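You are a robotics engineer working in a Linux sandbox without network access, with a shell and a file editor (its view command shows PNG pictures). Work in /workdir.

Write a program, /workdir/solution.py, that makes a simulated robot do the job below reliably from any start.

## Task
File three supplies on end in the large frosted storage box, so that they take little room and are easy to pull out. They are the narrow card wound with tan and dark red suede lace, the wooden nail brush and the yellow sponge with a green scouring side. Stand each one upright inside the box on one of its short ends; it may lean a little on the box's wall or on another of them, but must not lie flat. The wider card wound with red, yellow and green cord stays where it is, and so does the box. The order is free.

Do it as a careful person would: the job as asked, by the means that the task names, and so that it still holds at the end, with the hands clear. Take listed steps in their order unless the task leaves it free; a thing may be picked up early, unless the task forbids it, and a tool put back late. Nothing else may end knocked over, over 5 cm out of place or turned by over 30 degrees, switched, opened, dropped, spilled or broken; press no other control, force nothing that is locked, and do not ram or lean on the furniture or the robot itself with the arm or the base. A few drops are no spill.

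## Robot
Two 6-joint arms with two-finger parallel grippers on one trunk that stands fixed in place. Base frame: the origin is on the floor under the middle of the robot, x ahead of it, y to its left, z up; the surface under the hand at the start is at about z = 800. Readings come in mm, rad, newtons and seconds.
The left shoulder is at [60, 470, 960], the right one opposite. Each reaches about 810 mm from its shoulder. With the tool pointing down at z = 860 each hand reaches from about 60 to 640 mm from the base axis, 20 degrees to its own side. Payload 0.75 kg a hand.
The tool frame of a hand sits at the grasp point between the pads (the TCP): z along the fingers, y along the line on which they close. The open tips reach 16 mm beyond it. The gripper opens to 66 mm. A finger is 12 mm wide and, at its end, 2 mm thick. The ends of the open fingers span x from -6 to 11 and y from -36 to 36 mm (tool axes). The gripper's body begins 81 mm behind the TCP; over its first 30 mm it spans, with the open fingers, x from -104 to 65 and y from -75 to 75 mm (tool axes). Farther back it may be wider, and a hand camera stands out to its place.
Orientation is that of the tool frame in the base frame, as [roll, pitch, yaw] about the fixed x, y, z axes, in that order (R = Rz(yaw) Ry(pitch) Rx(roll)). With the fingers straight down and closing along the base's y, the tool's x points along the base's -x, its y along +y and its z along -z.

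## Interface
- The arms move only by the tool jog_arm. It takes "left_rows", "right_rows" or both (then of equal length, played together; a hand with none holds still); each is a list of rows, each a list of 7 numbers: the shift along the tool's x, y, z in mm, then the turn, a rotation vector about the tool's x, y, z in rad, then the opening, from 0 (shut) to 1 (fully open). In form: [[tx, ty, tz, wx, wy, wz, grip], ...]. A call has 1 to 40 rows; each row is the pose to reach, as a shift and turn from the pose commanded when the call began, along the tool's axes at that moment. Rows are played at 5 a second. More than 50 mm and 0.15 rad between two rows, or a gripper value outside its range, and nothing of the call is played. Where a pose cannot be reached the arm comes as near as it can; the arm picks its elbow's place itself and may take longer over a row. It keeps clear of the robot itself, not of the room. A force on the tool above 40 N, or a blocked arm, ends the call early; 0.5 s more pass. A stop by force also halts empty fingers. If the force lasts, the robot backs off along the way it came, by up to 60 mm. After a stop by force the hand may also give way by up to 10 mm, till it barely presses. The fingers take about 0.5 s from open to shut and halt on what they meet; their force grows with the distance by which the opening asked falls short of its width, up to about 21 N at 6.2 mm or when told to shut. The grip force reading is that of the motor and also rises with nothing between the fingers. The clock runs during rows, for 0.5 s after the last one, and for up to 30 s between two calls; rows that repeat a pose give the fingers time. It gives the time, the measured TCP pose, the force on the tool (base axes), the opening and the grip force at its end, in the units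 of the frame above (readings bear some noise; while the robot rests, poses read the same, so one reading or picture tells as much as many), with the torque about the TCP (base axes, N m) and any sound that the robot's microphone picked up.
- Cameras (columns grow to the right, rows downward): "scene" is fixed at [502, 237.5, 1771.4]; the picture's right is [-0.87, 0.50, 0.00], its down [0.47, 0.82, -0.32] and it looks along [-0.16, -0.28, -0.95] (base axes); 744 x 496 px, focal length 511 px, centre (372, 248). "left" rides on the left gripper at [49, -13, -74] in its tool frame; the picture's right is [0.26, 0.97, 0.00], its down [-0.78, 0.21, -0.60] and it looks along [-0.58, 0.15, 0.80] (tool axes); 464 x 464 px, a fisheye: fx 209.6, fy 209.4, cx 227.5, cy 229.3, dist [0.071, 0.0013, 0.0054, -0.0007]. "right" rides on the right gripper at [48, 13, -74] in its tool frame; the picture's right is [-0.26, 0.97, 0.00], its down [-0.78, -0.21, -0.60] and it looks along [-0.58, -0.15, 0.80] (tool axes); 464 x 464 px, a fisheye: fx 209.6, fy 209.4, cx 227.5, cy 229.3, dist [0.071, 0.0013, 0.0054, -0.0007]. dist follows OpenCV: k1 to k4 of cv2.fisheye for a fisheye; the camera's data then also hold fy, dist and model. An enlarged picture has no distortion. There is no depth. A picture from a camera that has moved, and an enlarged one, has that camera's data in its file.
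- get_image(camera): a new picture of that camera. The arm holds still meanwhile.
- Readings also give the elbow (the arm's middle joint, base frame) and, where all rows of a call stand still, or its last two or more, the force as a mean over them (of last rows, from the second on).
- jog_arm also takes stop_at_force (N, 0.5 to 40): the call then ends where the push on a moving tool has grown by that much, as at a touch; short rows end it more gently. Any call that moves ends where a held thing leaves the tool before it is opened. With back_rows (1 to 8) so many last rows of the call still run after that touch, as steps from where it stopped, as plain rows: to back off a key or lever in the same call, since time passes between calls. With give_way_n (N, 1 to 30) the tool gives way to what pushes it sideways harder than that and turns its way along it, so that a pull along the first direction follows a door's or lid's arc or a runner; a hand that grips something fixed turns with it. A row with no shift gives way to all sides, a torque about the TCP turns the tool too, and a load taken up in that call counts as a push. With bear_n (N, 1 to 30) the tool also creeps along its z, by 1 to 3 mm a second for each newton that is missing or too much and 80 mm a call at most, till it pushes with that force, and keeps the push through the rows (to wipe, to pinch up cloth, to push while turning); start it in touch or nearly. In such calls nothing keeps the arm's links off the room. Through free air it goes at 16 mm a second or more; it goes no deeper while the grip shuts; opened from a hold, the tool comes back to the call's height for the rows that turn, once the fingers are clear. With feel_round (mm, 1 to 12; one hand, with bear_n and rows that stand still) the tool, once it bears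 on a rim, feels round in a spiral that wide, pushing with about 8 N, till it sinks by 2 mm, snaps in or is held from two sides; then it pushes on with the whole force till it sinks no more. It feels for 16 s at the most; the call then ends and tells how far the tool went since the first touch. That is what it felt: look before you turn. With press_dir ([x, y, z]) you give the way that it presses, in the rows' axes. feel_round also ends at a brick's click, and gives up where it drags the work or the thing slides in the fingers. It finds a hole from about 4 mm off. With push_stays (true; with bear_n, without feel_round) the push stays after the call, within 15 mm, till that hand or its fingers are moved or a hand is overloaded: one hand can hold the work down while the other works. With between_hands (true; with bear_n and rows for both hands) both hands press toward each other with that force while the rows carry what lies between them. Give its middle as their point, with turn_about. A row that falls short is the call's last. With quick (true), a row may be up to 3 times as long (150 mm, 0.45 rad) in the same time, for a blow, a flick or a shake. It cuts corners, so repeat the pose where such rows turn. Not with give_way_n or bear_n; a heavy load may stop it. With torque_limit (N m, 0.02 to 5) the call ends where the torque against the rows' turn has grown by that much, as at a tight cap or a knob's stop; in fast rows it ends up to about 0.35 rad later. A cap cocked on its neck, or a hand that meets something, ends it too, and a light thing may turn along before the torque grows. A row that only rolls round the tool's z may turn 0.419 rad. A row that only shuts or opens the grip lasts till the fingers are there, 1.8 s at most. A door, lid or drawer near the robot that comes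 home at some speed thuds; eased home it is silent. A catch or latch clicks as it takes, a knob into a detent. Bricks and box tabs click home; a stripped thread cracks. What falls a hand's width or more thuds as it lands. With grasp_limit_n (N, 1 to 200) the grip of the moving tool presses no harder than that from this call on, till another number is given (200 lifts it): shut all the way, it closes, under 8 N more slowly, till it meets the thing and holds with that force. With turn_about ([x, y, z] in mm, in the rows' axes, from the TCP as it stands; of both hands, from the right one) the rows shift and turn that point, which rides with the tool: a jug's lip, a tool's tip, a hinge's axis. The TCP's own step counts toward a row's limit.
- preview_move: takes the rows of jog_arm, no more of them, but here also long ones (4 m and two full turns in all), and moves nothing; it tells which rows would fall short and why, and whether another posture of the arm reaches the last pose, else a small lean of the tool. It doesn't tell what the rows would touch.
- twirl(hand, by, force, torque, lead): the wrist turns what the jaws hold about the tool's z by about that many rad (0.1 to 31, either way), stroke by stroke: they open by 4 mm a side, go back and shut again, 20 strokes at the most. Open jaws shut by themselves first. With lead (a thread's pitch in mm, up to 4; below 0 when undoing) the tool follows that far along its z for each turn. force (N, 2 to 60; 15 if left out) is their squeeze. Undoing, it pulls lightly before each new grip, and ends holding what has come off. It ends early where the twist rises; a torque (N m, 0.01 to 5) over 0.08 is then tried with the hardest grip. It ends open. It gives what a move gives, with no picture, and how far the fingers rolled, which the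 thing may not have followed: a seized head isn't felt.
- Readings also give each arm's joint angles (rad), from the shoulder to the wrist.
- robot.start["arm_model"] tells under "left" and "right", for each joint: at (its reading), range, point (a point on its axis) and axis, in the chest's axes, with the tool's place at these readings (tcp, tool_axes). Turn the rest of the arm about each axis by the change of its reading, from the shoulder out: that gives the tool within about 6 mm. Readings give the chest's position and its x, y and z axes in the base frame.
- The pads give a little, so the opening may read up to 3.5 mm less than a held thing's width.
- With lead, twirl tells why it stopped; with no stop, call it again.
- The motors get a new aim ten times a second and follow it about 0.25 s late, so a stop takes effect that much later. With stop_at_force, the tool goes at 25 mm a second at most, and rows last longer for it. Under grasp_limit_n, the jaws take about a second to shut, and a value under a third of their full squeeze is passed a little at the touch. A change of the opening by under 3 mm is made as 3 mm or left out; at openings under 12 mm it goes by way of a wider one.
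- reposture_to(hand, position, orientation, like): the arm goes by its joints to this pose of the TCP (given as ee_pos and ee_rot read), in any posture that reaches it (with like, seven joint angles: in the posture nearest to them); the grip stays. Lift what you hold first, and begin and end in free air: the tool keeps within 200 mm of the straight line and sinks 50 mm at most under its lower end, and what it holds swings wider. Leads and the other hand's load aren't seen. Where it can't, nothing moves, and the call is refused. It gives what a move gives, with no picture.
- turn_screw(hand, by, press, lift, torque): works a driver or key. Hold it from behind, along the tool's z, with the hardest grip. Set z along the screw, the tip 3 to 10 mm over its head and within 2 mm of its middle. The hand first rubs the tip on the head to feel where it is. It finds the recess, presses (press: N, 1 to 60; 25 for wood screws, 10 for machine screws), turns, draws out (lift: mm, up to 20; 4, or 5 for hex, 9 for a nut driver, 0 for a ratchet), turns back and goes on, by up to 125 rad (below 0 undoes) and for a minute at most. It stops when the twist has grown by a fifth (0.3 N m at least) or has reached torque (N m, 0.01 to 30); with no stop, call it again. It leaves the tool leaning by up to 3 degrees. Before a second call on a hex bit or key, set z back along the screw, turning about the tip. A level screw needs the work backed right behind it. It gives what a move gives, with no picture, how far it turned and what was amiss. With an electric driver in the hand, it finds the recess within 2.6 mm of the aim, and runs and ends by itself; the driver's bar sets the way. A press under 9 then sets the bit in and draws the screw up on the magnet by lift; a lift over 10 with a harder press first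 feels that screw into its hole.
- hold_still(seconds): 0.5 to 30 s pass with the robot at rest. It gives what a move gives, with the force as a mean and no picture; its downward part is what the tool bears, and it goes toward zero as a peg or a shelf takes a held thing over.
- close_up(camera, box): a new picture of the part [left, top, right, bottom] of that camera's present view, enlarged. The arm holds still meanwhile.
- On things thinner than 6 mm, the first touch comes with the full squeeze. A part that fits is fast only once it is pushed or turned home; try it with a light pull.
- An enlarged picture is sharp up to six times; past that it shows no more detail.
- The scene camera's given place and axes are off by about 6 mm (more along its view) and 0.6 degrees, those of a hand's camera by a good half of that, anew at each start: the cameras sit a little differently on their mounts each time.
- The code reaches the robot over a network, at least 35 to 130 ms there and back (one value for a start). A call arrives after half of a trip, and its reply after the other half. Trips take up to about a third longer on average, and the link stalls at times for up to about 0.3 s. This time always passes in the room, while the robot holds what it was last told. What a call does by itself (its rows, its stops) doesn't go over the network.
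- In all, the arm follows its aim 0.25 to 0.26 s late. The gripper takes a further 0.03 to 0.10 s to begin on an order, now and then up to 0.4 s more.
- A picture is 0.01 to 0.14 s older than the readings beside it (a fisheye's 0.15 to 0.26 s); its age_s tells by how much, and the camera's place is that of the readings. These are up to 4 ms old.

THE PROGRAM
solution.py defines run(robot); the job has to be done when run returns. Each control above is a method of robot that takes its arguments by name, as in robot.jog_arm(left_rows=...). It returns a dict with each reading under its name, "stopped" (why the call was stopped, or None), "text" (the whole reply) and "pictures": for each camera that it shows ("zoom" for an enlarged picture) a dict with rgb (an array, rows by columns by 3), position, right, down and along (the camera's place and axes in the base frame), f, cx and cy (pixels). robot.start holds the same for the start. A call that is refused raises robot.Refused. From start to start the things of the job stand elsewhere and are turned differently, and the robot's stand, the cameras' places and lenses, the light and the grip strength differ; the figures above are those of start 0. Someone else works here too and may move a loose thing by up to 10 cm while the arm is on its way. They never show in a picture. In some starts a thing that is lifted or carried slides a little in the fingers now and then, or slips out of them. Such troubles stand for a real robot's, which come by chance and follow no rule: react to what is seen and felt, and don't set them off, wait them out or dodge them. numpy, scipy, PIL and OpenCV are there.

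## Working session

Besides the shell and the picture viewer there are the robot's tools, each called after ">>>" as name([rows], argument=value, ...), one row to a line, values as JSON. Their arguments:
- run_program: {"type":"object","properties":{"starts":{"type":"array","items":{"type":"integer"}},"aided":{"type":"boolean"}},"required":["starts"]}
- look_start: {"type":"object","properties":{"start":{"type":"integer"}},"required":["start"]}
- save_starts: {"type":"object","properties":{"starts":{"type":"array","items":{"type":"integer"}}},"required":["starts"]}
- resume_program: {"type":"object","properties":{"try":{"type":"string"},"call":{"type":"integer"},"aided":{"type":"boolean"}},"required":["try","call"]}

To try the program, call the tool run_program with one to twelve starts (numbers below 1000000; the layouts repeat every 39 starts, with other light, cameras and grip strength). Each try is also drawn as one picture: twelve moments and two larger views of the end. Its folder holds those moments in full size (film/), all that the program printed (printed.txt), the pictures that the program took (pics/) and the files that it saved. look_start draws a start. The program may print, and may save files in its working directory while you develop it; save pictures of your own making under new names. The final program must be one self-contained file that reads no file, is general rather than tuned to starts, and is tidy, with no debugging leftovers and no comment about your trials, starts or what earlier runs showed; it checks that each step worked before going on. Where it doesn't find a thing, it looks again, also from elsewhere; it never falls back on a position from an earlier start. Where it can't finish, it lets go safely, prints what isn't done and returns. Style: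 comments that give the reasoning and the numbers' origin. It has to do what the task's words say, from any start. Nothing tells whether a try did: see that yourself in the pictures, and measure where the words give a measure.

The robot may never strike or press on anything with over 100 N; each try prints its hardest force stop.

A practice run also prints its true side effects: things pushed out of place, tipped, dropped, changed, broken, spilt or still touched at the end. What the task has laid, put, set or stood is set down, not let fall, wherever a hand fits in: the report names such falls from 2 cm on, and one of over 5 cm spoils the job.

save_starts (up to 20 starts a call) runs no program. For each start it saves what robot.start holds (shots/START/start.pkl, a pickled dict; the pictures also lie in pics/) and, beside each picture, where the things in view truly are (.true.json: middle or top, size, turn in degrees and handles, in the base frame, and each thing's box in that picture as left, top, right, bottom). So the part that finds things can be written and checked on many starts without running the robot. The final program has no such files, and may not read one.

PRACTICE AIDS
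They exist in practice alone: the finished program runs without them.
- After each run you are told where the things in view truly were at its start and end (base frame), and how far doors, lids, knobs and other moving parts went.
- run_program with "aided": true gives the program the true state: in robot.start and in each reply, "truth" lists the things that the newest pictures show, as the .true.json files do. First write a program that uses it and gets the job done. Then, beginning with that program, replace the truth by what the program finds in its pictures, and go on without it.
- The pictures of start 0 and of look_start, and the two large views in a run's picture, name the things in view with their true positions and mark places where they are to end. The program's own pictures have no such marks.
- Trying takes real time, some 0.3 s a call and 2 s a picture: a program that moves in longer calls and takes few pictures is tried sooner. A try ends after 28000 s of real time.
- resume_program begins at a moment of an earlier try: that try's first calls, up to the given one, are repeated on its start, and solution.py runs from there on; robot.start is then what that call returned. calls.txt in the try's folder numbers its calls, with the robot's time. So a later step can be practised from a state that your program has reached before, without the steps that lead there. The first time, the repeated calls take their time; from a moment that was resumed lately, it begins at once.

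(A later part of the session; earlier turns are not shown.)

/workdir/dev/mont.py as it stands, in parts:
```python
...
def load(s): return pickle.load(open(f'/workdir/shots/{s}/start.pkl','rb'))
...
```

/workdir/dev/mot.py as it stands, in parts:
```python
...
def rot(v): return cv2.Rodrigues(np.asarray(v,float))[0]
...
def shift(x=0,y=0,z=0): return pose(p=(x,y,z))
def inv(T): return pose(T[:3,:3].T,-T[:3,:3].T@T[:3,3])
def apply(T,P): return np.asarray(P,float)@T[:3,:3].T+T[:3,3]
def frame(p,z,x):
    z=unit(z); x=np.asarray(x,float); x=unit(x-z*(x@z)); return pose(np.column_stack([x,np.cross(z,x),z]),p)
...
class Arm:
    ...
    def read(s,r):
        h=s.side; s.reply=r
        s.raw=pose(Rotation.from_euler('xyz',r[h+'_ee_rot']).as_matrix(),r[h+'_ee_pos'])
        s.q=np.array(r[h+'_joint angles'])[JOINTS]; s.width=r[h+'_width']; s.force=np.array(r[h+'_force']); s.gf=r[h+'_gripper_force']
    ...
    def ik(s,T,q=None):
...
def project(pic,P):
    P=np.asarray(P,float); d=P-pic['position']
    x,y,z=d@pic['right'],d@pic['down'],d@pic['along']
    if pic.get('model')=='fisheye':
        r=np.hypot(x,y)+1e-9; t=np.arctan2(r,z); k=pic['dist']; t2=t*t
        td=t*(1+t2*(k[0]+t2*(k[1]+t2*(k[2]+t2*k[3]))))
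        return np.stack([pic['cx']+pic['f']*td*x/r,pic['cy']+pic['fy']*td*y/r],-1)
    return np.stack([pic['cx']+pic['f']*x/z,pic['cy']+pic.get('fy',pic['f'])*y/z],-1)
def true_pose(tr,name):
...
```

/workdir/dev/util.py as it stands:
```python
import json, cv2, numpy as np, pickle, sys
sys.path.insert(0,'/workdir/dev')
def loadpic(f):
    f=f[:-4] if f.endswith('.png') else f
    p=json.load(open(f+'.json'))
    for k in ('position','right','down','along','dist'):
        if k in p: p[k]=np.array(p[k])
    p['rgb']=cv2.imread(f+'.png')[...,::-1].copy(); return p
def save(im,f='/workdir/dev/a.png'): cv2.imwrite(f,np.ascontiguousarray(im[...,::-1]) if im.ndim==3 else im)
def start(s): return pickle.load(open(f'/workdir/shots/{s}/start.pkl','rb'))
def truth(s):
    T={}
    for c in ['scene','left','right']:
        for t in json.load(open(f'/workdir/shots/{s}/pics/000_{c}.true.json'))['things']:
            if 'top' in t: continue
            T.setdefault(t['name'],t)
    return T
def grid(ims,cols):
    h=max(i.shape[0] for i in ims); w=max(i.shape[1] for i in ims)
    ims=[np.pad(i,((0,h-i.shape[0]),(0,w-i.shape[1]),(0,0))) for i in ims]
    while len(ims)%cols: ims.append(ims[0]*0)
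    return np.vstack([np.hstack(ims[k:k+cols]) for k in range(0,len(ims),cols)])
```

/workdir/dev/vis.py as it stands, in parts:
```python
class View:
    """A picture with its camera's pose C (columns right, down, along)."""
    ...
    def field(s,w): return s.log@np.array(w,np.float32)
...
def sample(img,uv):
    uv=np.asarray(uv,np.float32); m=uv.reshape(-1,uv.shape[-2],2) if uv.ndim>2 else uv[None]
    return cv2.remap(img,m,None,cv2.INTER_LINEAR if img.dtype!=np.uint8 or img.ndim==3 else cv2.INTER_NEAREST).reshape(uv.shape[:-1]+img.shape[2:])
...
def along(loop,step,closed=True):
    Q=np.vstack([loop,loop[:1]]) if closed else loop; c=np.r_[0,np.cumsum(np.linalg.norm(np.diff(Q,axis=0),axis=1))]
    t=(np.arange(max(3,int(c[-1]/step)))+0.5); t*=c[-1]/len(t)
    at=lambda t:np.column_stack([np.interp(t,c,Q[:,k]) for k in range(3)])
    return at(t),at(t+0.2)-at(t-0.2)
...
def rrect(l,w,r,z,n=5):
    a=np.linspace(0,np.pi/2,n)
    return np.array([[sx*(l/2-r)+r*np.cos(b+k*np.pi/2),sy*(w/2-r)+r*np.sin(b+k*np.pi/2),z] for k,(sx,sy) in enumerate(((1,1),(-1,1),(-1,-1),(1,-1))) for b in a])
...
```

>>> run_program(starts=[1], aided=true)

```text
start 1: the program ran to its end; ended at 196 s after 198 calls; force stops 0; side effects: none; picture: runs/012_start1/film.png
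truly, at the start (base frame, mm): suede lace card middle [298.0, 152.0, 812.0], turned -98.0 degrees; frosted storage box top [349.0, -171.0, 803.0], turned 71.0 degrees; nail brush middle [319.0, 228.0, 817.0], turned -7.0 degrees; sponge middle [383.0, 393.0, 816.0]; frosted storage box middle [349.0, -171.0, 852.0], turned 71.0 degrees; copper ring middle [572.0, 545.0, 807.0], turned -90.0 degrees; polishing cloth middle [618.0, 110.0, 813.0], its own corners [[680.0, 95.0, 811.0], [662.0, 156.0, 815.0], [549.0, 143.0, 811.0], [571.0, 61.0, 811.0]], 46% lying open; ring dish middle [590.0, 550.0, 808.0], turned -90.0 degrees; gold ring middle [606.0, 536.0, 807.0], turned -90.0 degrees; rouge cloth middle [624.0, 115.0, 813.0], its own corners [[689.0, 102.0, 813.0], [670.0, 156.0, 813.0], [561.0, 127.0, 814.0], [575.0, 72.0, 813.0]], 100% lying open; silver ring middle [598.0, 568.0, 807.0], turned -90.0 degrees; clear cord bag middle [701.0, -2.0, 822.0]
truly, at the end (base frame, mm): suede lace card middle [298.0, 152.0, 812.0], turned -98.0 degrees; frosted storage box top [349.0, -171.0, 803.0], turned 71.0 degrees; nail brush middle [319.0, 228.0, 817.0], turned -7.0 degrees; sponge middle [383.0, 393.0, 816.0]; frosted storage box middle [349.0, -171.0, 852.0], turned 71.0 degrees; polishing cloth middle [618.0, 110.0, 813.0], its own corners [[680.0, 95.0, 811.0], [662.0, 156.0, 815.0], [549.0, 143.0, 811.0], [571.0, 61.0, 811.0]], 46% lying open; rouge cloth middle [624.0, 115.0, 813.0], its own corners [[689.0, 102.0, 813.0], [670.0, 156.0, 813.0], [561.0, 127.0, 814.0], [575.0, 72.0, 813.0]], 100% lying open; coil winder crank middle [703.0, -370.0, 903.0], turned to 0.0 degrees (shut 0.0, open 360.0); copper ring middle [572.0, 545.0, 807.0], turned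 -90.0 degrees; copper wire reel middle [734.0, -320.0, 848.0], turned to 0.0 degrees (shut 0.0, open 360.0); gold chain spool middle [724.0, 199.0, 834.0], turned -90.0 degrees; gold ring middle [606.0, 536.0, 807.0], turned -90.0 degrees; ring dish middle [590.0, 550.0, 808.0], turned -90.0 degrees; silver ring middle [598.0, 568.0, 807.0], turned -90.0 degrees; hammer middle [575.0, -500.0, 816.0], turned -90.0 degrees; silver chain spool middle [731.0, 118.0, 829.0], turned -90.0 degrees
truly, parts that move: coil winder crank turns from 0 (shut) to 360 (open) degrees: 0 at the start, 0 to 0 on the way, 0 at the end; copper wire reel turns from 0 (shut) to 360 (open) degrees: 0 at the start, 0 to 0 on the way, 0 at the end
```

```bash
cd /workdir/dev; python3 - <<'E'
import pickle,numpy as np,cv2
D=pickle.load(open('../runs/012_start1/log.pkl','rb'))
im=np.full((600,1500,3),255,np.uint8)
for r,side in enumerate(('left','right')):
    d=[x for x in D if x[0]==side]; c=np.array([x[2] for x in d])*1e3; q=np.array([x[3] for x in d])*1e3
    for j in range(6):
        x0,y0=j*250+10,r*300+280
        P=np.column_stack([x0+(c[:,j]-c[:,j].min())*2.0,y0-(q[:,j]-q[:,j].min())*2.0]).astype(np.int32)
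        cv2.polylines(im,[P[:45]],False,(255,0,0)); cv2.polylines(im,[P[44:68]],False,(0,160,0))
        for p in P[:68]: cv2.circle(im,tuple(map(int,p)),1,(0,0,0),-1)
    print(side); lag=q-c
    for k in list(range(0,45,2))+list(range(45,68,2)): print(k,d[k][1],(q[k]-q[0]).round().astype(int),lag[k].round().astype(int),end=' | ' if k%4<2 else '\n')
    print()
    for j in range(6):
        dq=np.diff(q[67:,j]); l=lag[68:,j]; print(j,'up',l[dq>0.5].round().astype(int),'dn',l[dq<-0.5].round().astype(int),'still',l[abs(dq)<0.5].round().astype(int))
E
```

```text
left
0 1 [0 0 0 0 0 0] [-2 11 17  2  0 -5] | 2 1 [ 3  3  0  0 -3  9] [-1 10 13 -2 -7  0]
4 1 [ 5 12 -2  7  4 10] [-1 15  7  1 -4 -3] | 6 1 [ 9 14  0 11  4 19] [ 1 13  5  1 -8  2]
8 1 [10 21  3 14 14 17] [ 0 16  4  0 -2 -4] | 10 1 [10 22  5 21 16 24] [-2 13  2  3 -4 -1]
12 1 [14 28 10 21 23 28] [ 0 15  3 -1 -1 -1] | 14 1 [15 31 14 28 25 30] [-1 14  3  2 -3 -3]
16 1 [17 33 24 28 25 33] [-1 12  9 -2 -7 -4] | 18 1 [19 38 24 37 28 35] [-1 13  5  3 -8 -6]
20 1 [22 43 24 37 37 45] [ 0 14  1 -1 -3  0] | 22 1 [22 47 30 44 39 43] [-2 14  3  2 -5 -6]
24 1 [22 49 30 44 40 43] [ 0 20  7  6  0 -2] | 26 1 [22 49 30 39 37 43] [ 2 24 11  5  1  2]
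28 1 [19 49 26 34 30 38] [ 1 28 11  4 -2  1] | 30 1 [17 49 23 28 28 35] [ 1 32 12  2  0  2]
32 1 [17 49 17 25 28 33] [ 3 36 10  3  4  4] | 34 1 [12 49 16 21 21 26] [ 0 40 13  3  1  1]
36 1 [10 47 10 16 19 23] [ 0 42 11  2  3  2] | 38 1 [ 9 47  9 14 11 17] [ 1 46 14  4 -1  0]
40 1 [ 9 45  3  9 11 14] [ 3 48 12  3  3  1] | 42 1 [ 7 40 -4  4  2 14] [ 3 47  9  2 -2  5]
44 1 [ 5 40 -5  2  2  5] [ 3 51 12  4  2  0] | 45 3 [ 5 38 -5  4  4  9] [ 0 44  7  1 -1 -1] | 47 1 [ 9 38  2 14  7 14] [-1 34  4  1 -8 -6]
49 3 [14 38 12 21 25 26] [-1 24  4 -2  0 -4] | 51 1 [15 38 17 37 32 33] [-5 14 -1  4 -3 -7]
53 3 [24 49 31 44 42 49] [-1 15  3  1 -3 -1] | 55 3 [24 52 38 44 46 52] [-1 18 10  1  1  2]
57 1 [24 52 30 35 37 43] [ 4 28 12  2  2  3] | 59 3 [15 52 23 28 23 30] [ 0 38 15  5 -2  0]
61 1 [10 52 12 21 16 21] [ 0 48 14  8  1  1] | 63 3 [ 7 45  2  7  5  9] [ 2 51 14  4  0 -1]
65 5 [ 3 40 -5  6  4  9] [ 1 51 12  8  4  4] | 67 5 [ 2 38 -7  6  2  9] [ 0 49 10  8  2  4]

0 up [-3 -5 -1 -3 -2 -3 -2  0 11  8] dn [0 1 2 3 3 2 9] still [-1 -2  1  4  5  2  3 -1  1 13 11 14  5]
1 up [ 15  17  12  14  12  14  29  13  13   0  -8 -30 -15 -16  -7] dn [50 25 -6] still [ 29  34  22  25  38  13  37  28  45  20 -26 -23]
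2 up [4 2 2 3 1 0 2 2 3 5 7] dn [12 13 14 14 10 -1  9 16 21] still [ 3 11 13  5  7  4 11 12 -6 11]
3 up [ 2 -3  2  5  1  4  2 -1  1  7] dn [ 5  7  6  8  4  7 10  9  7  4  6  8 20 20 10] still [ 7  1  8 -1  1]
4 up [ -4  -3  -4 -11  -5  11  15  21   9] dn [ 2 -2 -2  0  1  4 -2  0  2  0 -3 13 21] still [ 0 -7 -4 -2  1  1 -5 -4]
5 up [-1 -2 -7 -5 -1 -6 -7 -3 -1 -5  0 -1  3 10] dn [-3  0 -3 10  9  4] still [ 1  1 -6 -4  0 -8  1 -3  1 14]
right
0 1 [0 0 0 0 0 0] [ 0 37 -4  2  3 -6] | 2 1 [ 0 -3  7  3 -3 10] [-2 30 -1  1 -4  0]
4 1 [ 0 -3 11  3  2 10] [-4 26 -1 -3 -3 -4] | 6 1 [ 2 -3 19 10  4 10] [-4 22  3  0 -5 -8]
8 1 [ 4 -5 21 14 11 19] [-4 16  1  0 -2 -3] | 10 1 [ 6 -5 25 17 14 21] [-4 12  1 -1 -3 -5]
12 1 [ 9 -5 26 21 20 30] [-3  8 -2 -1 -1  0] | 14 1 [11 -5 28 26 23 33] [-3  4 -4  0 -2 -1]
16 1 [14 -3 35 33 23 35] [-2  2 -1  3 -6 -3] | 18 1 [18  0 37 31 32 38] [ 0  1 -3 -3 -1 -4]
20 1 [18  5 44 38 39 42] [-2  2  0  0  2 -4] | 22 1 [20  5 49 43 37 49] [-2 -2  1  1 -4 -1]
24 1 [20  9 49 43 39 47] [0 6 5 5 2 1] | 26 1 [18  9 49 38 34 47] [ 0 10  9  4  1  5]
28 1 [18  9 47 31 30 42] [ 2 14 11  1  1  4] | 30 1 [13  9 44 29 30 30] [-1 18 12  3  5 -4]
32 1 [13  9 37 26 23 28] [ 1 22  9  4  2 -2] | 34 1 [11  9 35 24 20 28] [ 1 26 11  6  3  2]
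36 1 [ 7  9 32 17 18 21] [-1 30 12  3  5 -1] | 38 1 [ 4  7 28 14 11 17] [-2 32 12  4  2 -1]
40 1 [ 0  7 23 12  9  7] [-4 36 11  6  4 -7] | 42 1 [ 0  0 21  3 -1  9] [-2 33 13  1 -2 -1]
44 1 [ 0 -2 16  3 -1  9] [ 0 35 12  5  2  3] | 45 3 [ 0 -2 14  3  0  9] [-2 30  5  0 -2 -2] | 47 1 [ 6 -2 18  8  6 21] [-1 20 -1 -5 -6  0]
49 3 [ 9 -2 32 26 21 26] [-3 10  3  3 -1 -5] | 51 1 [16 -2 39 31 28 42] [-1  0  0 -2 -4  1]
53 3 [21 11 47 42 39 49] [-1  3 -2 -1 -3 -2] | 55 3 [23 16 53 43 44 49] [ 1  8  4  0  2 -2]
57 1 [18 16 49 38 35 37] [ 1 18 10  5  3 -4] | 59 3 [13 16 40 28 28 35] [ 1 28 11  5  6  4]
61 1 [ 7 14 33 19 14 24] [ 0 36 14  6  2  3] | 63 3 [ 4  5 18  7  9 16] [ 2 37  9  4  7  5]
65 5 [ 2 -2 14 -2  2 10] [ 2 35 10  0  5  4] | 67 5 [ 2 -3 12 -2  2 10] [ 2 34  8  0  5  4]

0 up [-1  0 -2 -2 -5 -1 -5 -1 -2 -3 -2 -6  0 -3] dn [ 3  1  1 -1 -1 -3  1] still [ 3 -3  0  0  4 -6 -1  0 -4]
1 up [ 3 -2 12  2  0 -2  2 -2 17  0  0] dn [37 22 36 34 26 40 41 33] still [ 6  7 14 20 10 14 38 23 26 19 20]
2 up [-1 10  1 -1 -4 -3] dn [ 0  8  5 12 12 10 15 13 15 18 14 14 15 17 15] still [ 2 14  5  9 -1  9  8 -4  0]
3 up [-2  0 -2  1  4 -2  0  5  1 -6 -1] dn [0 1 2 2 2 1 4 3 1 4 3 9 1 5 5 1 7] still [-5  6]
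4 up [ -2   2 -10  -4   3   2  -1] dn [ 4  1  3  5  7  3  1 -1  7  2 -3  2 -1  5 -1  3  2] still [ 3  5  0 -2  5 -4]
5 up [-1 -3  1 -3  3 -3 -8 -5 -1 -2] dn [ 2 -3  1  4 -2 -2  0  6 -1 -1 -1 -4  1 -3] still [ 0  2  2 -1 -3  4]
```

```bash
cd /workdir/dev; python3 - <<'E'
from util import *; from mot import *
class Rb: pass
rb=Rb(); rb.start=start(1)
D=pickle.load(open('../runs/012_start1/log.pkl','rb'))
for side in ('left','right'):
    a=Arm(rb,side); d=[x for x in D if x[0]==side]; c=np.array([x[2] for x in d])*1e3; q=np.array([x[3] for x in d])*1e3
    qi=np.array([a.ik(x[4],x[3])[0] for x in d])*1e3
    print(side,'q-qi',(q-qi).mean(0).round(1),(q-qi).std(0).round(2))
    lag=qi-c
    if side=='right':
      for k in list(range(0,34)): print(k,d[k][1],(qi[k]-qi[0]).round(1),lag[k].round(1))
E
```

```text
left q-qi [ 0.   0.4 -0.  -0.1 -0.3 -0.1] [0.63 0.8  0.95 0.88 1.   1.04]
right q-qi [-0.3 -0.2  0.3 -0.2 -0.3 -0.1] [0.72 0.82 0.96 0.83 1.06 1.07]
0 1 [0. 0. 0. 0. 0. 0.] [ 1.8 38.3 -4.5  1.   5.1 -4.5]
1 3 [ 0.1 -3.1  6.4  0.  -3.3  2.1] [ 0.9 33.2 -0.2 -1.  -0.1 -4.4]
2 1 [ 0.  -3.7  7.2  3.3 -3.5  9.2] [-0.2 30.6 -1.4  0.3 -2.4  0.6]
3 1 [ 0.3 -6.1 11.1  3.6 -2.   9.4] [-0.9 26.3  0.6 -1.4 -2.9 -1.1]
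4 1 [-0.4 -4.8 10.6  5.2  1.   8.3] [-2.6 25.6 -2.  -1.8 -1.9 -4.2]
5 3 [ 1.5 -5.3 14.  10.5  2.3 10.7] [-1.7 23.  -0.5  1.5 -2.6 -3.8]
6 1 [ 1.7 -5.5 19.9 10.7  2.1 10.9] [-2.5 20.9  3.3 -0.3 -4.8 -5.6]
7 1 [ 2.9 -6.9 22.  11.2  0.1  9.9] [-2.3 17.4  3.4 -1.8 -8.8 -8.6]
8 1 [ 1.9 -5.7 20.3 15.9 10.5 16.8] [-4.3 16.6 -0.2  0.9 -0.4 -3.8]
9 3 [ 4.5 -6.3 24.6 14.9  9.5 19.6] [-2.7 14.   2.1 -2.1 -3.4 -2.9]
10 1 [ 5.2 -5.9 24.5 17.9 13.3 19.5] [-3.  12.5 -0.  -1.1 -1.6 -5. ]
11 1 [ 7.1 -6.  25.8 20.6 13.2 18.8] [-2.1 10.3 -0.7 -0.4 -3.7 -7.8]
12 1 [ 7.8 -5.9 26.5 22.1 17.2 28. ] [-2.4  8.4 -2.1 -0.9 -1.7 -0.5]
13 3 [10.5 -6.  27.4 21.2 18.9 31.1] [-0.7  6.3 -3.1 -3.8 -2.   0.5]
14 1 [ 9.9 -5.3 27.1 28.8 22.9 29.4] [-2.3  5.  -5.5  1.8 -0.  -3.2]
15 1 [11.  -4.9 32.3 28.3 23.  31.7] [-2.2  3.4 -2.3 -0.7 -1.9 -2.9]
16 1 [12.4 -5.8 35.7 34.8 22.  32.2] [-1.8  0.5 -0.8  3.8 -4.9 -4.4]
17 3 [16.2 -3.6 36.3 31.6 26.1 38. ] [ 1.   0.7 -2.3 -1.4 -2.8 -0.5]
18 1 [16.2 -0.7 38.2 32.2 29.8 36.9] [-0.   1.6 -2.4 -2.8 -1.1 -3.7]
19 1 [16.1 -1.2 42.3 37.9 30.3 39.2] [-1.1 -0.9 -0.2  0.9 -2.6 -3.3]
20 1 [15.9  3.2 44.4 40.3 36.  38.5] [-2.3  1.5 -0.2  1.3  1.1 -6.1]
21 3 [17.   3.3 47.5 40.3 34.9 39.6] [-2.2 -0.3  0.9 -0.7 -2.  -7. ]
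22 1 [19.6  3.8 49.1 43.4 34.7 48.2] [-0.6 -1.8  0.6  0.4 -4.2 -0.3]
23 3 [18.6  5.3 50.7 46.3 33.7 44.2] [-0.6  1.6  4.2  5.3 -3.2 -2.3]
24 1 [18.8  7.4 49.9 43.5 35.9 45.4] [0.6 5.7 5.3 4.5 1.  0.9]
25 1 [18.1  8.  48.7 39.4 32.8 45.8] [ 0.9  8.3  6.2  2.4 -0.1  3.3]
26 1 [18.   7.6 49.1 38.6 31.  45.9] [1.8 9.9 8.6 3.6 0.1 5.4]
27 3 [17.9  7.8 48.  32.  31.5 40.9] [ 2.7 12.1  9.4 -1.   2.6  2.3]
28 1 [16.   6.6 48.8 32.  27.4 38.8] [ 1.8 13.  12.3  1.   0.5  2.2]
29 1 [15.2  8.5 46.1 30.2 29.1 40.5] [ 2.  16.9 11.5  1.2  4.2  6. ]
30 1 [12.1  7.5 43.3 31.6 28.8 28. ] [-0.1 17.8 10.8  4.6  5.9 -4.6]
31 3 [11.4  8.4 41.7 27.6 21.5 26.2] [ 0.2 20.7 11.2  2.6  0.6 -4.4]
32 1 [11.5  7.5 37.3 27.4 21.4 26.3] [ 1.3 21.9  8.7  4.4  2.5 -2.2]
33 1 [11.3  7.1 36.5 25.3 18.  26.7] [ 2.1 23.4 10.   4.3  1.1  0.1]
```

```bash
cd /workdir/dev; python3 - <<'E'
from util import *; from mot import *
exec(open('vis.py').read()); exec(open('models.py').read())
# clearance of the left gripper's body from the rim, and extents
rows=[]
for s in range(39):
    tr=list(truth(s).values()); B=true_pose(tr,'box')
    if B is None: continue
    out=[]
    for n,gx in (('card',-18),('brush',-15),('sponge',-12)):
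        O=true_pose(tr,n); G=O@frame([gx,0,20],DOWN,[1,0,0])
        P=apply(inv(B)@G,[[x,y,-81] for x in np.linspace(-104,65,8) for y in np.linspace(-75,75,7)])
        out.append(np.maximum(np.abs(P[:,0])-169,np.abs(P[:,1])-91).min())
    rows.append((s,*np.round(out).astype(int)))
print(sorted([tuple(map(int,r)) for r in rows],key=lambda r:min(r[1:]))[:22])
ims=[]
for f in ('v016_left','v023_mid_card','v033_on','v035_left','v036_right','v037_hover_box','v038_in_box','v041_after','v053_right','v054_hover_box','v018_hover_box','v058_after'):
    ims.append(pickle.load(open(f'../runs/011_start0/{f}.pkl','rb'))['pic']['rgb'][:380,30:430])
save(grid(ims,4))
E
```

```text
[(15, -58, 256, 162), (27, -55, 154, 248), (0, -36, 81, 207), (31, -35, 270, 90), (17, -27, 150, 303), (13, -12, 288, 167), (37, -10, 138, 289), (4, 0, 172, 135), (24, 1, 319, 236), (9, 3, 404, 229), (5, 8, 169, 178), (7, 8, 94, 176), (26, 9, 86, 231), (6, 14, 211, 158), (35, 21, 294, 189), (8, 24, 129, 254), (14, 31, 395, 176), (34, 33, 32, 252), (16, 36, 201, 136), (20, 38, 132, 235), (10, 43, 202, 259), (11, 43, 201, 294)]
```

View /workdir/dev/a.png

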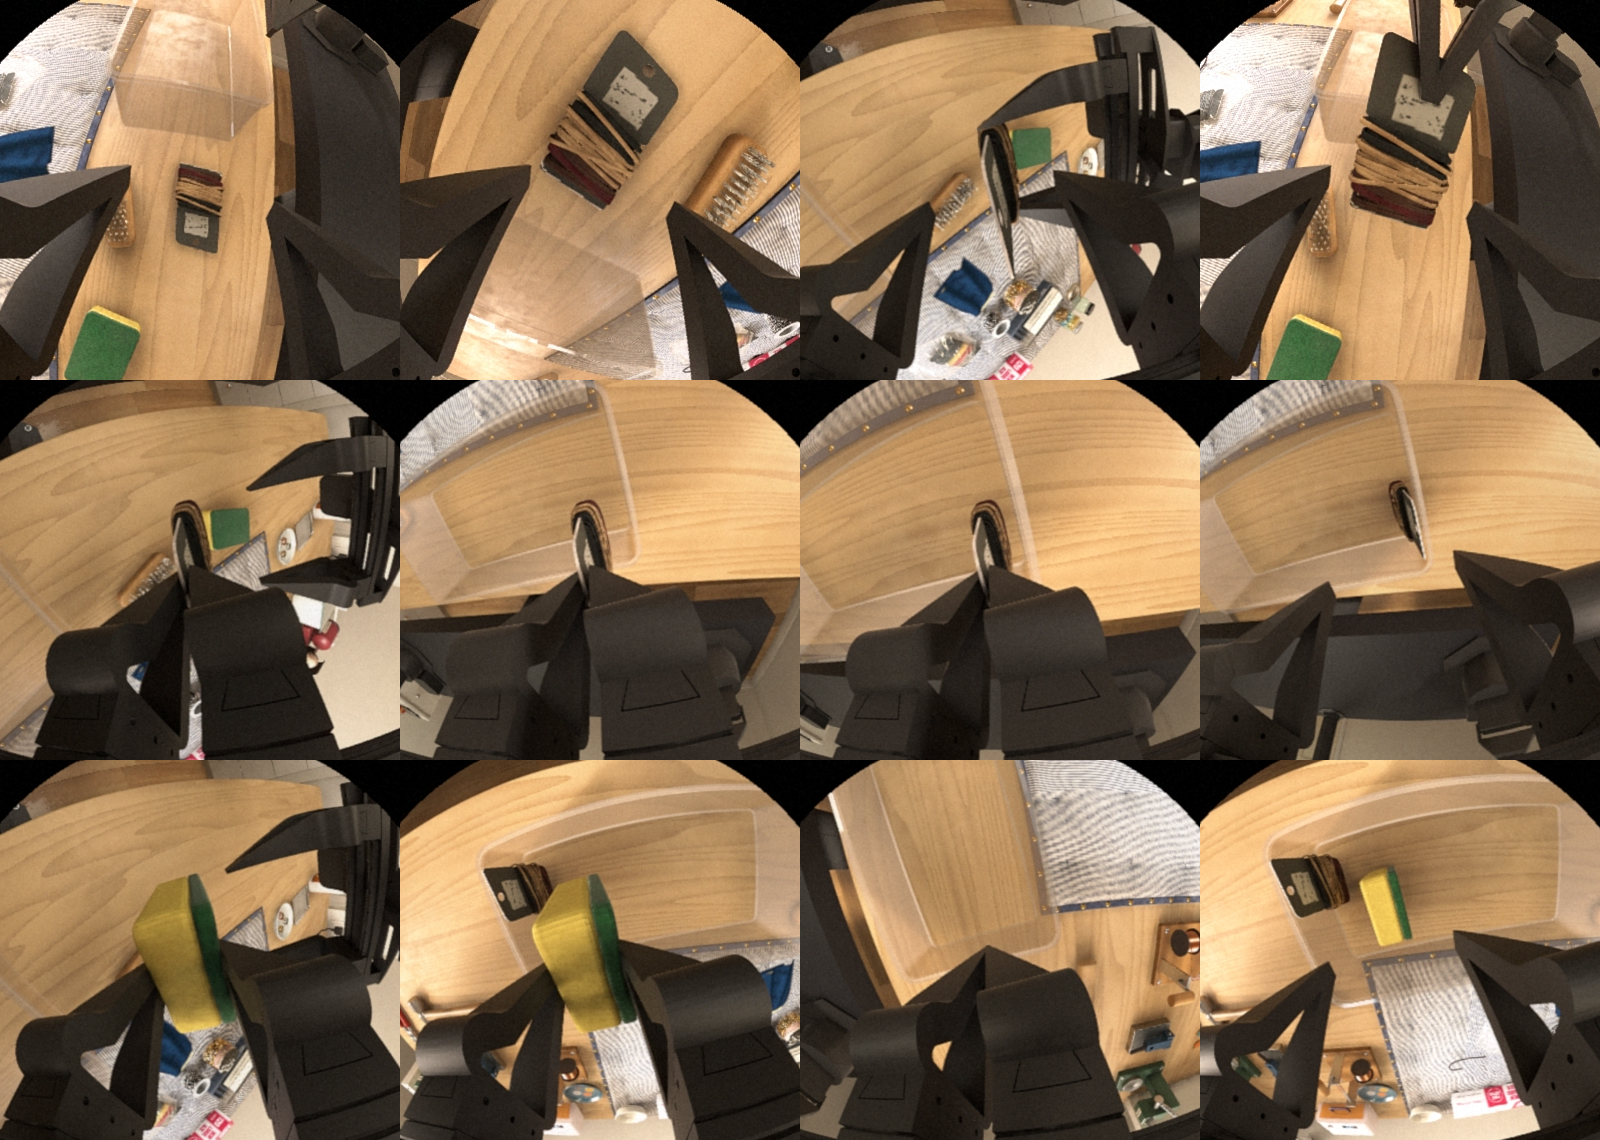

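```bash
cd /workdir/dev; cat > det.py <<'E'
BENCH=(150,720,-520,640)
def plan(view,w,z,mm):
    X,Y=np.meshgrid(np.arange(*BENCH[:2],mm),np.arange(*BENCH[2:],mm))
    uv=view.project(np.stack([X,Y,0*X+z],-1))
    return sample(view.field(w),uv),sample(view.seen,uv)>0
def best_places(scores,yaws,mm,apart,count):
    top=scores.max(0); out=[]
    for _ in range(count):
        i,j=np.unravel_index(top.argmax(),top.shape)
        out.append((float(top[i,j]),BENCH[0]+mm*j,BENCH[2]+mm*i,yaws[scores[:,i,j].argmax()]))
        cv2.circle(top,(int(j),int(i)),int(apart/mm),-9,-1)
    return out
def stencil(points,yaw,mm):
    p=np.asarray(points)@rot([0,0,yaw])[:2,:2].T/mm; r=int(np.abs(p).max())+2; k=np.zeros((2*r+1,)*2,np.float32)
    np.add.at(k,tuple(np.round(p[:,::-1]+r).astype(int).T),1/len(p)); return k
def patch(x0,x1,y0,y1): return np.stack(np.meshgrid(np.linspace(x0,x1,int(x1-x0)+1),np.linspace(y0,y1,int(y1-y0)+1)),-1).reshape(-1,2)
def blobs(view,w,full,length,width,z,count=4,mm=3.):
    F,seen=plan(view,w,z,mm); a,b=length/2,width/2; yaws=np.radians(np.arange(0,180,12.)); scores=[]
    for yaw in yaws:
        mean=lambda *r:cv2.filter2D(F,-1,stencil(patch(*r),yaw,mm))
        halves={s:mean(*sorted((0,s*(a-3))),3-b,b-3) for s in (-1,1)}
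        sides=[halves[s]-mean(*r) for s in (-1,1) for r in ((*sorted((0,s*a)),b+4,b+12),(*sorted((0,s*a)),-b-12,-b-4),(*sorted((s*(a+4),s*(a+12))),-b,b))]
        scores.append(np.tanh(np.array(sides)/full).mean(0)*seen)
    return best_places(np.array(scores),yaws,mm,30,count)
def rims(view,count=3,mm=3.):
    F,seen=plan(view,PALE,800+RIM[0,2],mm); yaws=np.radians(np.arange(0,180,2.5))
    ridge=np.tanh(cv2.morphologyEx(F,cv2.MORPH_TOPHAT,np.ones((5,5),np.uint8))/0.05)*seen
    line=lambda g:along(rrect(332.4+g,177.7+g,17,0),1)[0][:,:2]
    scores=[cv2.filter2D(ridge,-1,stencil(line(0),yaw,mm))-cv2.filter2D(ridge,-1,stencil(np.vstack([line(-18),line(18)]),yaw,mm)) for yaw in yaws]
    return best_places(np.array(scores),yaws,mm,25,count)
E
cat > t12.py <<'E'
from util import *; from mot import *
for f in ('vis','models','det'): exec(open(f+'.py').read())
import time
SPEC=dict(sponge=(GREEN,0.4,93,64,820),brush=(ORANGE,0.15,95,36,824),card=(DARK,0.7,111,58,812))
pics=[(s,start(s)['pictures']['scene'],list(truth(s).values())) for s in range(39)]
for s in (0,4,1,6,9,23):
    D=pickle.load(open(f'../runs/007_start{s}/log.pkl','rb')); pics.append((100+s,[e for e in D['log'] if e['tag']=='scene'][0]['pic'],list(truth(s).values())))
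for s,pic,tr in pics:
    v=View(pic); t0=time.time(); out=[]
    for n in ('sponge','brush','card','box'):
        O=true_pose(tr,n)
        if O is None: continue
        c=rims(v) if n=='box' else blobs(v,*SPEC[n])
        hit=[i for i,x in enumerate(c) if np.hypot(x[1]-O[0,3],x[2]-O[1,3])<28]
        other=[x[0] for i,x in enumerate(c) if i not in hit][0]
        out.append(f'{n} '+(f'#{hit[0]} {c[hit[0]][0]:.2f} {(np.degrees(c[hit[0]][3]-np.arctan2(O[1,0],O[0,0]))+90)%180-90:3.0f}' if hit else '--         ')+f' ({other:.2f})')
    print(f'{s:3d}',*out,round(time.time()-t0,1),sep='  ')
E
python3 t12.py
```

```text
  0  sponge #0 0.94  -2 (0.57)  brush --          (0.94)  card #2 0.71   2 (0.81)  box #0 0.62   0 (0.38)  3.2
  1  sponge #0 0.91   3 (0.62)  brush --          (0.87)  card --          (0.75)  box #0 0.76  -1 (0.45)  3.1
  2  sponge #0 0.89  -3 (0.61)  brush --          (0.95)  card --          (0.85)  box #0 0.51  -1 (0.34)  3.1
  3  sponge #0 0.94   1 (0.64)  brush --          (0.99)  card --          (0.77)  box #0 0.41   0 (0.34)  2.9
  4  sponge #0 0.90   4 (0.63)  brush --          (0.94)  card --          (0.79)  box #0 0.57   0 (0.43)  3.0
  5  sponge #0 0.94   4 (0.67)  brush --          (0.95)  card #1 0.66   3 (0.68)  box #0 0.64   0 (0.49)  2.2
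  6  sponge #0 0.94   4 (0.65)  brush --          (0.76)  card --          (0.76)  box #0 0.72  -1 (0.50)  3.0
  7  sponge #0 0.91   1 (0.61)  brush --          (0.98)  card --          (0.82)  box #0 0.42   0 (0.38)  3.0
  8  sponge #0 0.95  -2 (0.70)  brush --          (0.96)  card --          (0.83)  box #0 0.67   0 (0.47)  2.8
  9  sponge #0 0.95   2 (0.71)  brush --          (0.91)  card #2 0.70  -2 (0.82)  box #0 0.60  -2 (0.41)  2.9
 10  sponge #0 0.90  -3 (0.59)  brush --          (0.86)  card #2 0.65  -2 (0.71)  box #0 0.63   0 (0.45)  3.1
 11  sponge #0 0.93   1 (0.66)  brush --          (0.92)  card #2 0.70  -2 (0.73)  box #0 0.78  -2 (0.51)  3.2
 12  sponge #0 0.86  -0 (0.62)  brush #2 0.73  -4 (0.84)  card --          (0.73)  2.0
 13  sponge #0 0.94   1 (0.66)  brush --          (0.95)  card --          (0.73)  box #0 0.47  -2 (0.33)  3.3
 14  sponge #0 0.96   1 (0.66)  brush #3 0.81  -7 (0.97)  card --          (0.72)  box #0 0.61   0 (0.46)  3.3
 15  sponge #0 0.96  -0 (0.69)  brush --          (0.86)  card #1 0.69   3 (0.70)  box #0 0.73  -0 (0.45)  3.1
 16  sponge #0 0.94  -4 (0.61)  brush --          (0.96)  card --          (0.80)  box #0 0.53  -0 (0.30)  3.0
 17  sponge #0 0.93  -1 (0.67)  brush --          (0.98)  card --          (0.74)  box #0 0.33   0 (0.33)  3.2
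 18  sponge #0 0.93   2 (0.66)  brush --          (0.95)  card --          (0.78)  box #0 0.56   0 (0.41)  3.2
 19  sponge #0 0.95  -4 (0.70)  brush --          (0.98)  card #1 0.73   1 (0.78)  box #0 0.70  -2 (0.45)  3.5
 20  sponge #0 0.91   0 (0.64)  brush --          (0.90)  card --          (0.77)  box #0 0.42   0 (0.32)  3.5
 21  sponge #0 0.93   5 (0.69)  brush --          (0.93)  card --          (0.81)  box #0 0.64  -1 (0.44)  3.2
 22  sponge #0 0.96   2 (0.69)  brush #1 0.81   0 (0.87)  card --          (0.78)  box #0 0.58   0 (0.44)  3.0
 23  sponge #0 0.95   0 (0.67)  brush --          (0.90)  card #3 0.66  -4 (0.86)  box #0 0.81  -0 (0.60)  3.0
 24  sponge #0 0.93  -1 (0.58)  brush --          (0.94)  card #1 0.64   5 (0.68)  box #0 0.76   1 (0.50)  3.0
 25  sponge #0 0.87   5 (0.58)  brush --          (0.99)  card --          (0.77)  box #0 0.59   0 (0.37)  2.9
 26  sponge #0 0.96   3 (0.64)  brush --          (0.97)  card --          (0.82)  box #0 0.46   1 (0.36)  3.1
 27  sponge #0 0.90  -3 (0.59)  brush --          (0.90)  card #2 0.61   8 (0.77)  box #0 0.68  -0 (0.49)  3.1
 28  sponge #0 0.94  -6 (0.69)  brush --          (0.90)  card --          (0.83)  box #0 0.86   0 (0.59)  3.0
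 29  sponge #0 0.93   7 (0.67)  brush --          (0.97)  card --          (0.78)  box #0 0.49   0 (0.35)  2.8
 30  sponge #0 0.93   6 (0.66)  brush --          (0.99)  card --          (0.73)  box #0 0.72   2 (0.49)  3.0
 31  sponge #0 0.96  -3 (0.67)  brush --          (0.99)  card --          (0.93)  box #0 0.71  -1 (0.45)  2.7
 32  sponge #0 0.91   6 (0.70)  brush --          (0.93)  card --          (0.80)  box #0 0.60   0 (0.37)  2.9
 33  sponge #0 0.93   0 (0.60)  brush #3 0.75  -2 (0.80)  card --          (0.73)  box #0 0.74  -0 (0.55)  3.0
 34  sponge #0 0.95   2 (0.66)  brush --          (0.97)  card --          (0.77)  box #0 0.74   1 (0.46)  2.8
 35  sponge #0 0.93   0 (0.70)  brush --          (0.95)  card --          (0.77)  box #1 0.30   1 (0.31)  3.0
 36  sponge #0 0.91   3 (0.69)  brush --          (0.95)  card --          (0.90)  box #0 0.57   1 (0.47)  2.5
 37  sponge #0 0.94   4 (0.68)  brush --          (0.88)  card --          (0.85)  box #0 0.72  -0 (0.40)  3.0
 38  sponge #0 0.88   4 (0.68)  brush --          (0.91)  card --          (0.76)  box #0 0.46   0 (0.31)  2.9
100  sponge #0 0.96  -2 (0.66)  brush --          (0.88)  card #2 0.69   2 (0.80)  box #0 0.68   0 (0.42)  2.9
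104  sponge #0 0.90   4 (0.63)  brush --          (0.94)  card --          (0.78)  box #0 0.57   0 (0.44)  3.1
101  sponge #0 0.91   3 (0.61)  brush #2 0.77  -5 (0.87)  card --          (0.75)  box #0 0.76  -1 (0.45)  2.7
106  sponge #0 0.94   4 (0.65)  brush --          (0.76)  card #1 0.63   7 (0.74)  box #0 0.73  -1 (0.49)  3.3
109  sponge #0 0.95   2 (0.71)  brush #3 0.75  -3 (0.81)  card #1 0.70  -2 (0.82)  box #0 0.75  -2 (0.45)  3.1
123  sponge #0 0.95   0 (0.65)  brush --          (0.82)  card #2 0.67   8 (0.86)  box #0 0.90  -0 (0.62)  2.6
```

```bash
cd /workdir/dev; cat > t13.py <<'E'
from util import *; from mot import *
for f in ('vis','models','det'): exec(open(f+'.py').read())
P={'card':[],'brush':[],'sponge':[]}
for s in range(39):
    v=View(start(s)['pictures']['scene']); tr=list(truth(s).values())
    sp=true_pose(tr,'sponge'); c=blobs(v,GREEN,0.4,93,64,820,1)[0]; off=shift(c[1]-sp[0,3],c[2]-sp[1,3])
    for n in P:
        O=off@true_pose(tr,n)@shift(z=MID[n])
        O,sc,k=fit(v,MODEL[n],O,[6,6,0.1],[.1,.1,2],reach=2,slide=4)
        X,Y=np.meshgrid(np.arange(-80,80,1.),np.arange(-50,50,1.)); uv=v.project(apply(O,np.stack([X,Y,0*X+(8 if n!='card' else 2)],-1)))
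        P[n].append((sample(v.rgb,uv),sample(v.log,uv),sc))
pickle.dump(P,open('patches.pkl','wb'))
save(grid([p[0] for n in ('card','brush') for p in P[n]+[P[n][0]]],10))
for n in P: print(n,np.round([p[2] for p in P[n]],1))
E
python3 t13.py
```

```text
card [0.9 0.9 0.9 0.7 0.8 0.9 0.8 0.9 0.6 0.9 0.9 0.9 0.9 0.8 0.8 0.9 0.9 0.6
 0.9 0.9 0.7 0.7 0.9 0.9 0.8 0.6 0.9 0.8 0.8 0.9 0.9 0.9 0.9 0.6 0.9 0.6
 0.9 0.8 0.8]
brush [0.9 0.8 0.7 0.7 0.9 0.6 0.8 0.6 0.8 0.8 0.8 1.  0.9 0.8 0.9 0.7 0.8 0.8
 0.6 0.7 0.7 0.8 0.9 0.7 0.7 0.8 0.9 0.8 0.8 0.8 0.9 0.6 0.9 0.7 0.9 1.
 0.9 0.9 0.9]
sponge [0.9 0.9 0.9 0.9 0.9 0.8 0.7 1.  0.9 0.8 1.  1.  1.  0.9 1.  1.  1.  1.
 0.9 0.9 1.  0.7 1.  1.  0.8 1.  0.9 0.5 0.9 0.9 0.9 1.  1.  0.9 1.  0.9
 0.9 0.8 0.7]
```

View /workdir/dev/a.png

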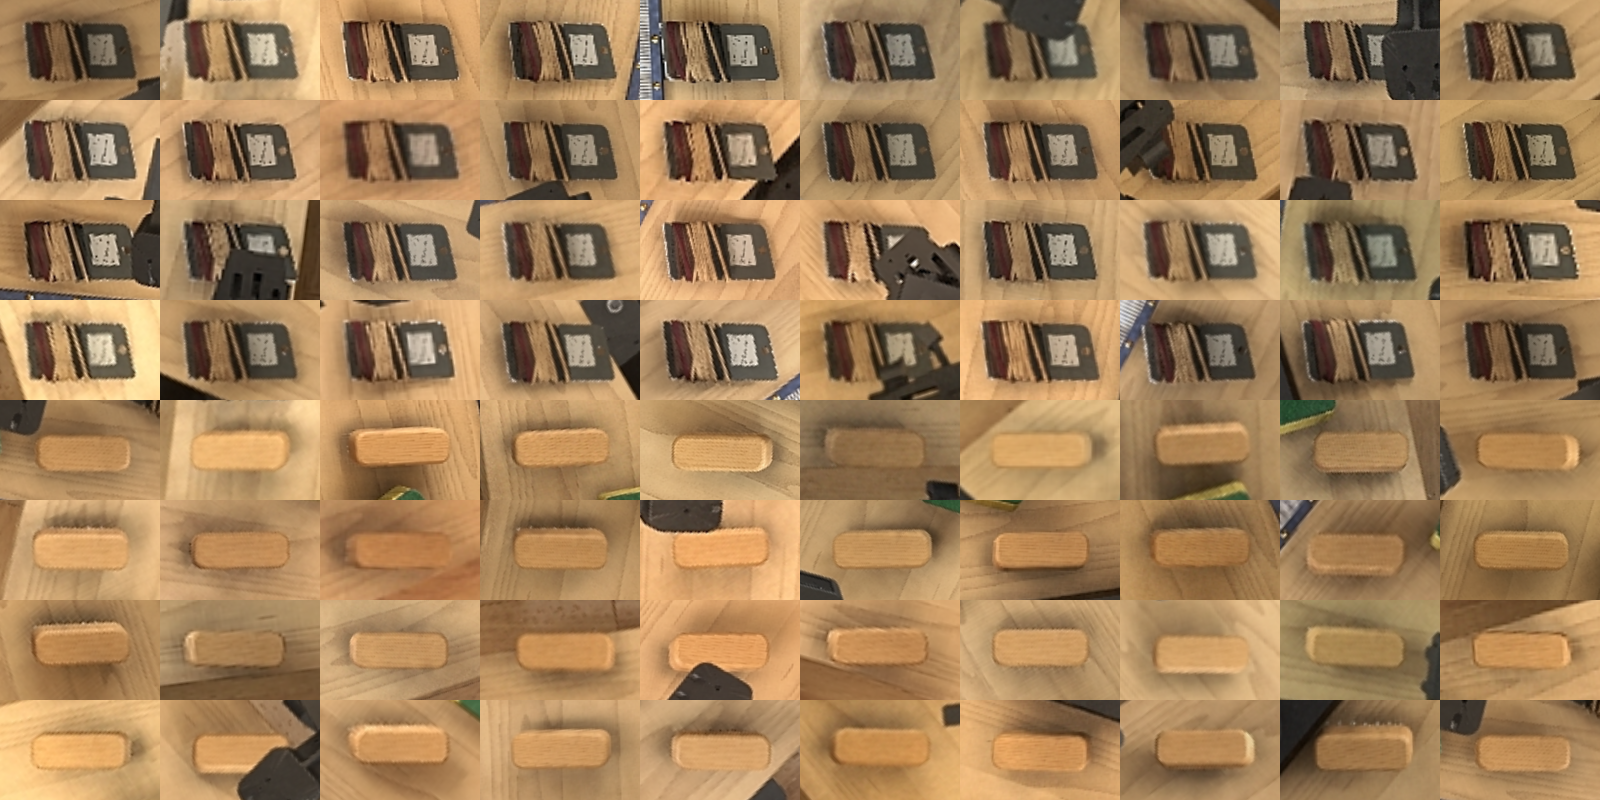

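```bash
cd /workdir/dev; python3 - <<'E'
import pickle,numpy as np
np.set_printoptions(linewidth=200,precision=2,suppress=True)
P=pickle.load(open('patches.pkl','rb'))
def z(L,x0,x1,y0,y1): return L[50+y0:50+y1,80+x0:80+x1].reshape(-1,3).mean(0)
W=np.array([[1/3]*3,[1,0,-1],[-1,2,-1]])
D=np.array([[W@(z(L,-42,42,-13,13)-z(L,*r)) for r in ((-45,0,23,31),(0,45,23,31),(-45,0,-31,-23),(0,45,-31,-23),(52,60,-15,15),(-60,-52,-15,15))] for _,L,_ in P['brush']])
print('brush pct L,O,G'); print(np.percentile(D.reshape(-1,3),[2,10,50,90,98],axis=0).T)
print(np.median(D,1)[:,1]); print(np.median(D,1)[:,0]);print(np.median(D,1)[:,2])
print('inside sd',np.array([(L[37:63,38:122]@W.T).std((0,1)) for _,L,_ in P['brush']]).T)
A=np.median([(L-z(L,-75,75,38,48))@W.T for _,L,_ in P['card']],0)
print('card along'); print(np.arange(-64,64,4)); print(A[38:62,16:144:4].mean(0).T)
print('card across tab'); print(np.arange(-36,36,4)); print(A[14:86:4,94:110].mean(1).T)
A=np.median([(L-z(L,-75,75,42,49))@W.T for _,L,_ in P['sponge']],0); print('sponge',A[30:70,50:110].mean((0,1)))
E
```

```text
brush pct L,O,G
[[-0.1  -0.01  0.13  0.37  0.65]
 [ 0.04  0.09  0.15  0.19  0.25]
 [ 0.01  0.02  0.04  0.06  0.08]]
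[0.15 0.16 0.14 0.15 0.16 0.14 0.16 0.11 0.15 0.15 0.15 0.17 0.15 0.16 0.17 0.16 0.17 0.18 0.1  0.16 0.16 0.12 0.18 0.12 0.14 0.14 0.16 0.14 0.15 0.17 0.15 0.1  0.14 0.16 0.15 0.16 0.16 0.17 0.16]
[0.15 0.2  0.29 0.2  0.21 0.11 0.07 0.14 0.23 0.09 0.11 0.08 0.07 0.07 0.08 0.1  0.21 0.17 0.16 0.11 0.13 0.06 0.1  0.27 0.19 0.12 0.14 0.13 0.15 0.12 0.05 0.16 0.08 0.19 0.12 0.14 0.18 0.09 0.2 ]
[0.04 0.04 0.04 0.03 0.03 0.04 0.03 0.03 0.05 0.05 0.03 0.05 0.05 0.03 0.04 0.04 0.05 0.05 0.04 0.04 0.03 0.03 0.05 0.06 0.03 0.04 0.04 0.03 0.05 0.03 0.03 0.04 0.03 0.04 0.04 0.04 0.05 0.04 0.05]
inside sd [[0.05 0.02 0.06 0.03 0.06 0.04 0.02 0.06 0.04 0.04 0.03 0.02 0.03 0.03 0.02 0.02 0.04 0.04 0.03 0.04 0.06 0.04 0.03 0.03 0.03 0.04 0.02 0.04 0.02 0.03 0.04 0.27 0.06 0.02 0.03 0.04 0.06 0.05 0.06]
 [0.02 0.01 0.02 0.02 0.03 0.02 0.02 0.02 0.02 0.02 0.02 0.01 0.02 0.02 0.02 0.01 0.02 0.02 0.02 0.03 0.02 0.02 0.01 0.02 0.03 0.02 0.01 0.01 0.02 0.02 0.02 0.12 0.02 0.01 0.02 0.02 0.02 0.02 0.02]
 [0.01 0.01 0.01 0.01 0.01 0.02 0.01 0.02 0.01 0.01 0.01 0.01 0.01 0.01 0.01 0.01 0.01 0.02 0.01 0.01 0.01 0.01 0.01 0.01 0.01 0.01 0.01 0.01 0.01 0.01 0.01 0.04 0.01 0.01 0.01 0.01 0.01 0.01 0.01]]
card along
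[-64 -60 -56 -52 -48 -44 -40 -36 -32 -28 -24 -20 -16 -12  -8  -4   0   4   8  12  16  20  24  28  32  36  40  44  48  52  56  60]
[[-0.04 -0.09 -0.11 -0.69 -0.93 -0.9  -0.94 -0.89 -0.67 -0.28 -0.16 -0.17 -0.18 -0.35 -0.91 -0.65 -0.72 -1.03 -0.52 -0.02  0.04  0.08  0.01  0.11  0.07 -0.39 -0.64 -0.63 -0.58 -0.21 -0.01  0.02]
 [ 0.01 -0.01 -0.13 -0.16 -0.13  0.01  0.1   0.11  0.1   0.07  0.06  0.08  0.06  0.04  0.11 -0.03 -0.07 -0.15 -0.28 -0.33 -0.33 -0.34 -0.33 -0.35 -0.35 -0.3  -0.26 -0.23 -0.15 -0.08 -0.01  0.01]
 [ 0.   -0.01 -0.06 -0.07 -0.14 -0.3  -0.43 -0.35 -0.16 -0.06 -0.02 -0.01 -0.01 -0.03 -0.01 -0.04 -0.04 -0.02 -0.04 -0.06 -0.06 -0.06 -0.06 -0.07 -0.06 -0.04 -0.04 -0.04 -0.03 -0.02 -0.01  0.  ]]
card across tab
[-36 -32 -28 -24 -20 -16 -12  -8  -4   0   4   8  12  16  20  24  28  32]
[[ 0.02 -0.03 -0.15 -0.68 -0.69 -0.31  0.09  0.06  0.09  0.07  0.04  0.03 -0.01 -0.49 -0.71 -0.71 -0.53 -0.12]
 [ 0.01  0.   -0.08 -0.2  -0.31 -0.32 -0.35 -0.34 -0.34 -0.34 -0.33 -0.33 -0.34 -0.3  -0.31 -0.3  -0.14 -0.05]
 [ 0.01  0.   -0.03 -0.02 -0.03 -0.05 -0.07 -0.06 -0.06 -0.06 -0.06 -0.06 -0.07 -0.04 -0.03 -0.04 -0.03 -0.02]]
sponge [-0.62 -0.59  0.79]
```

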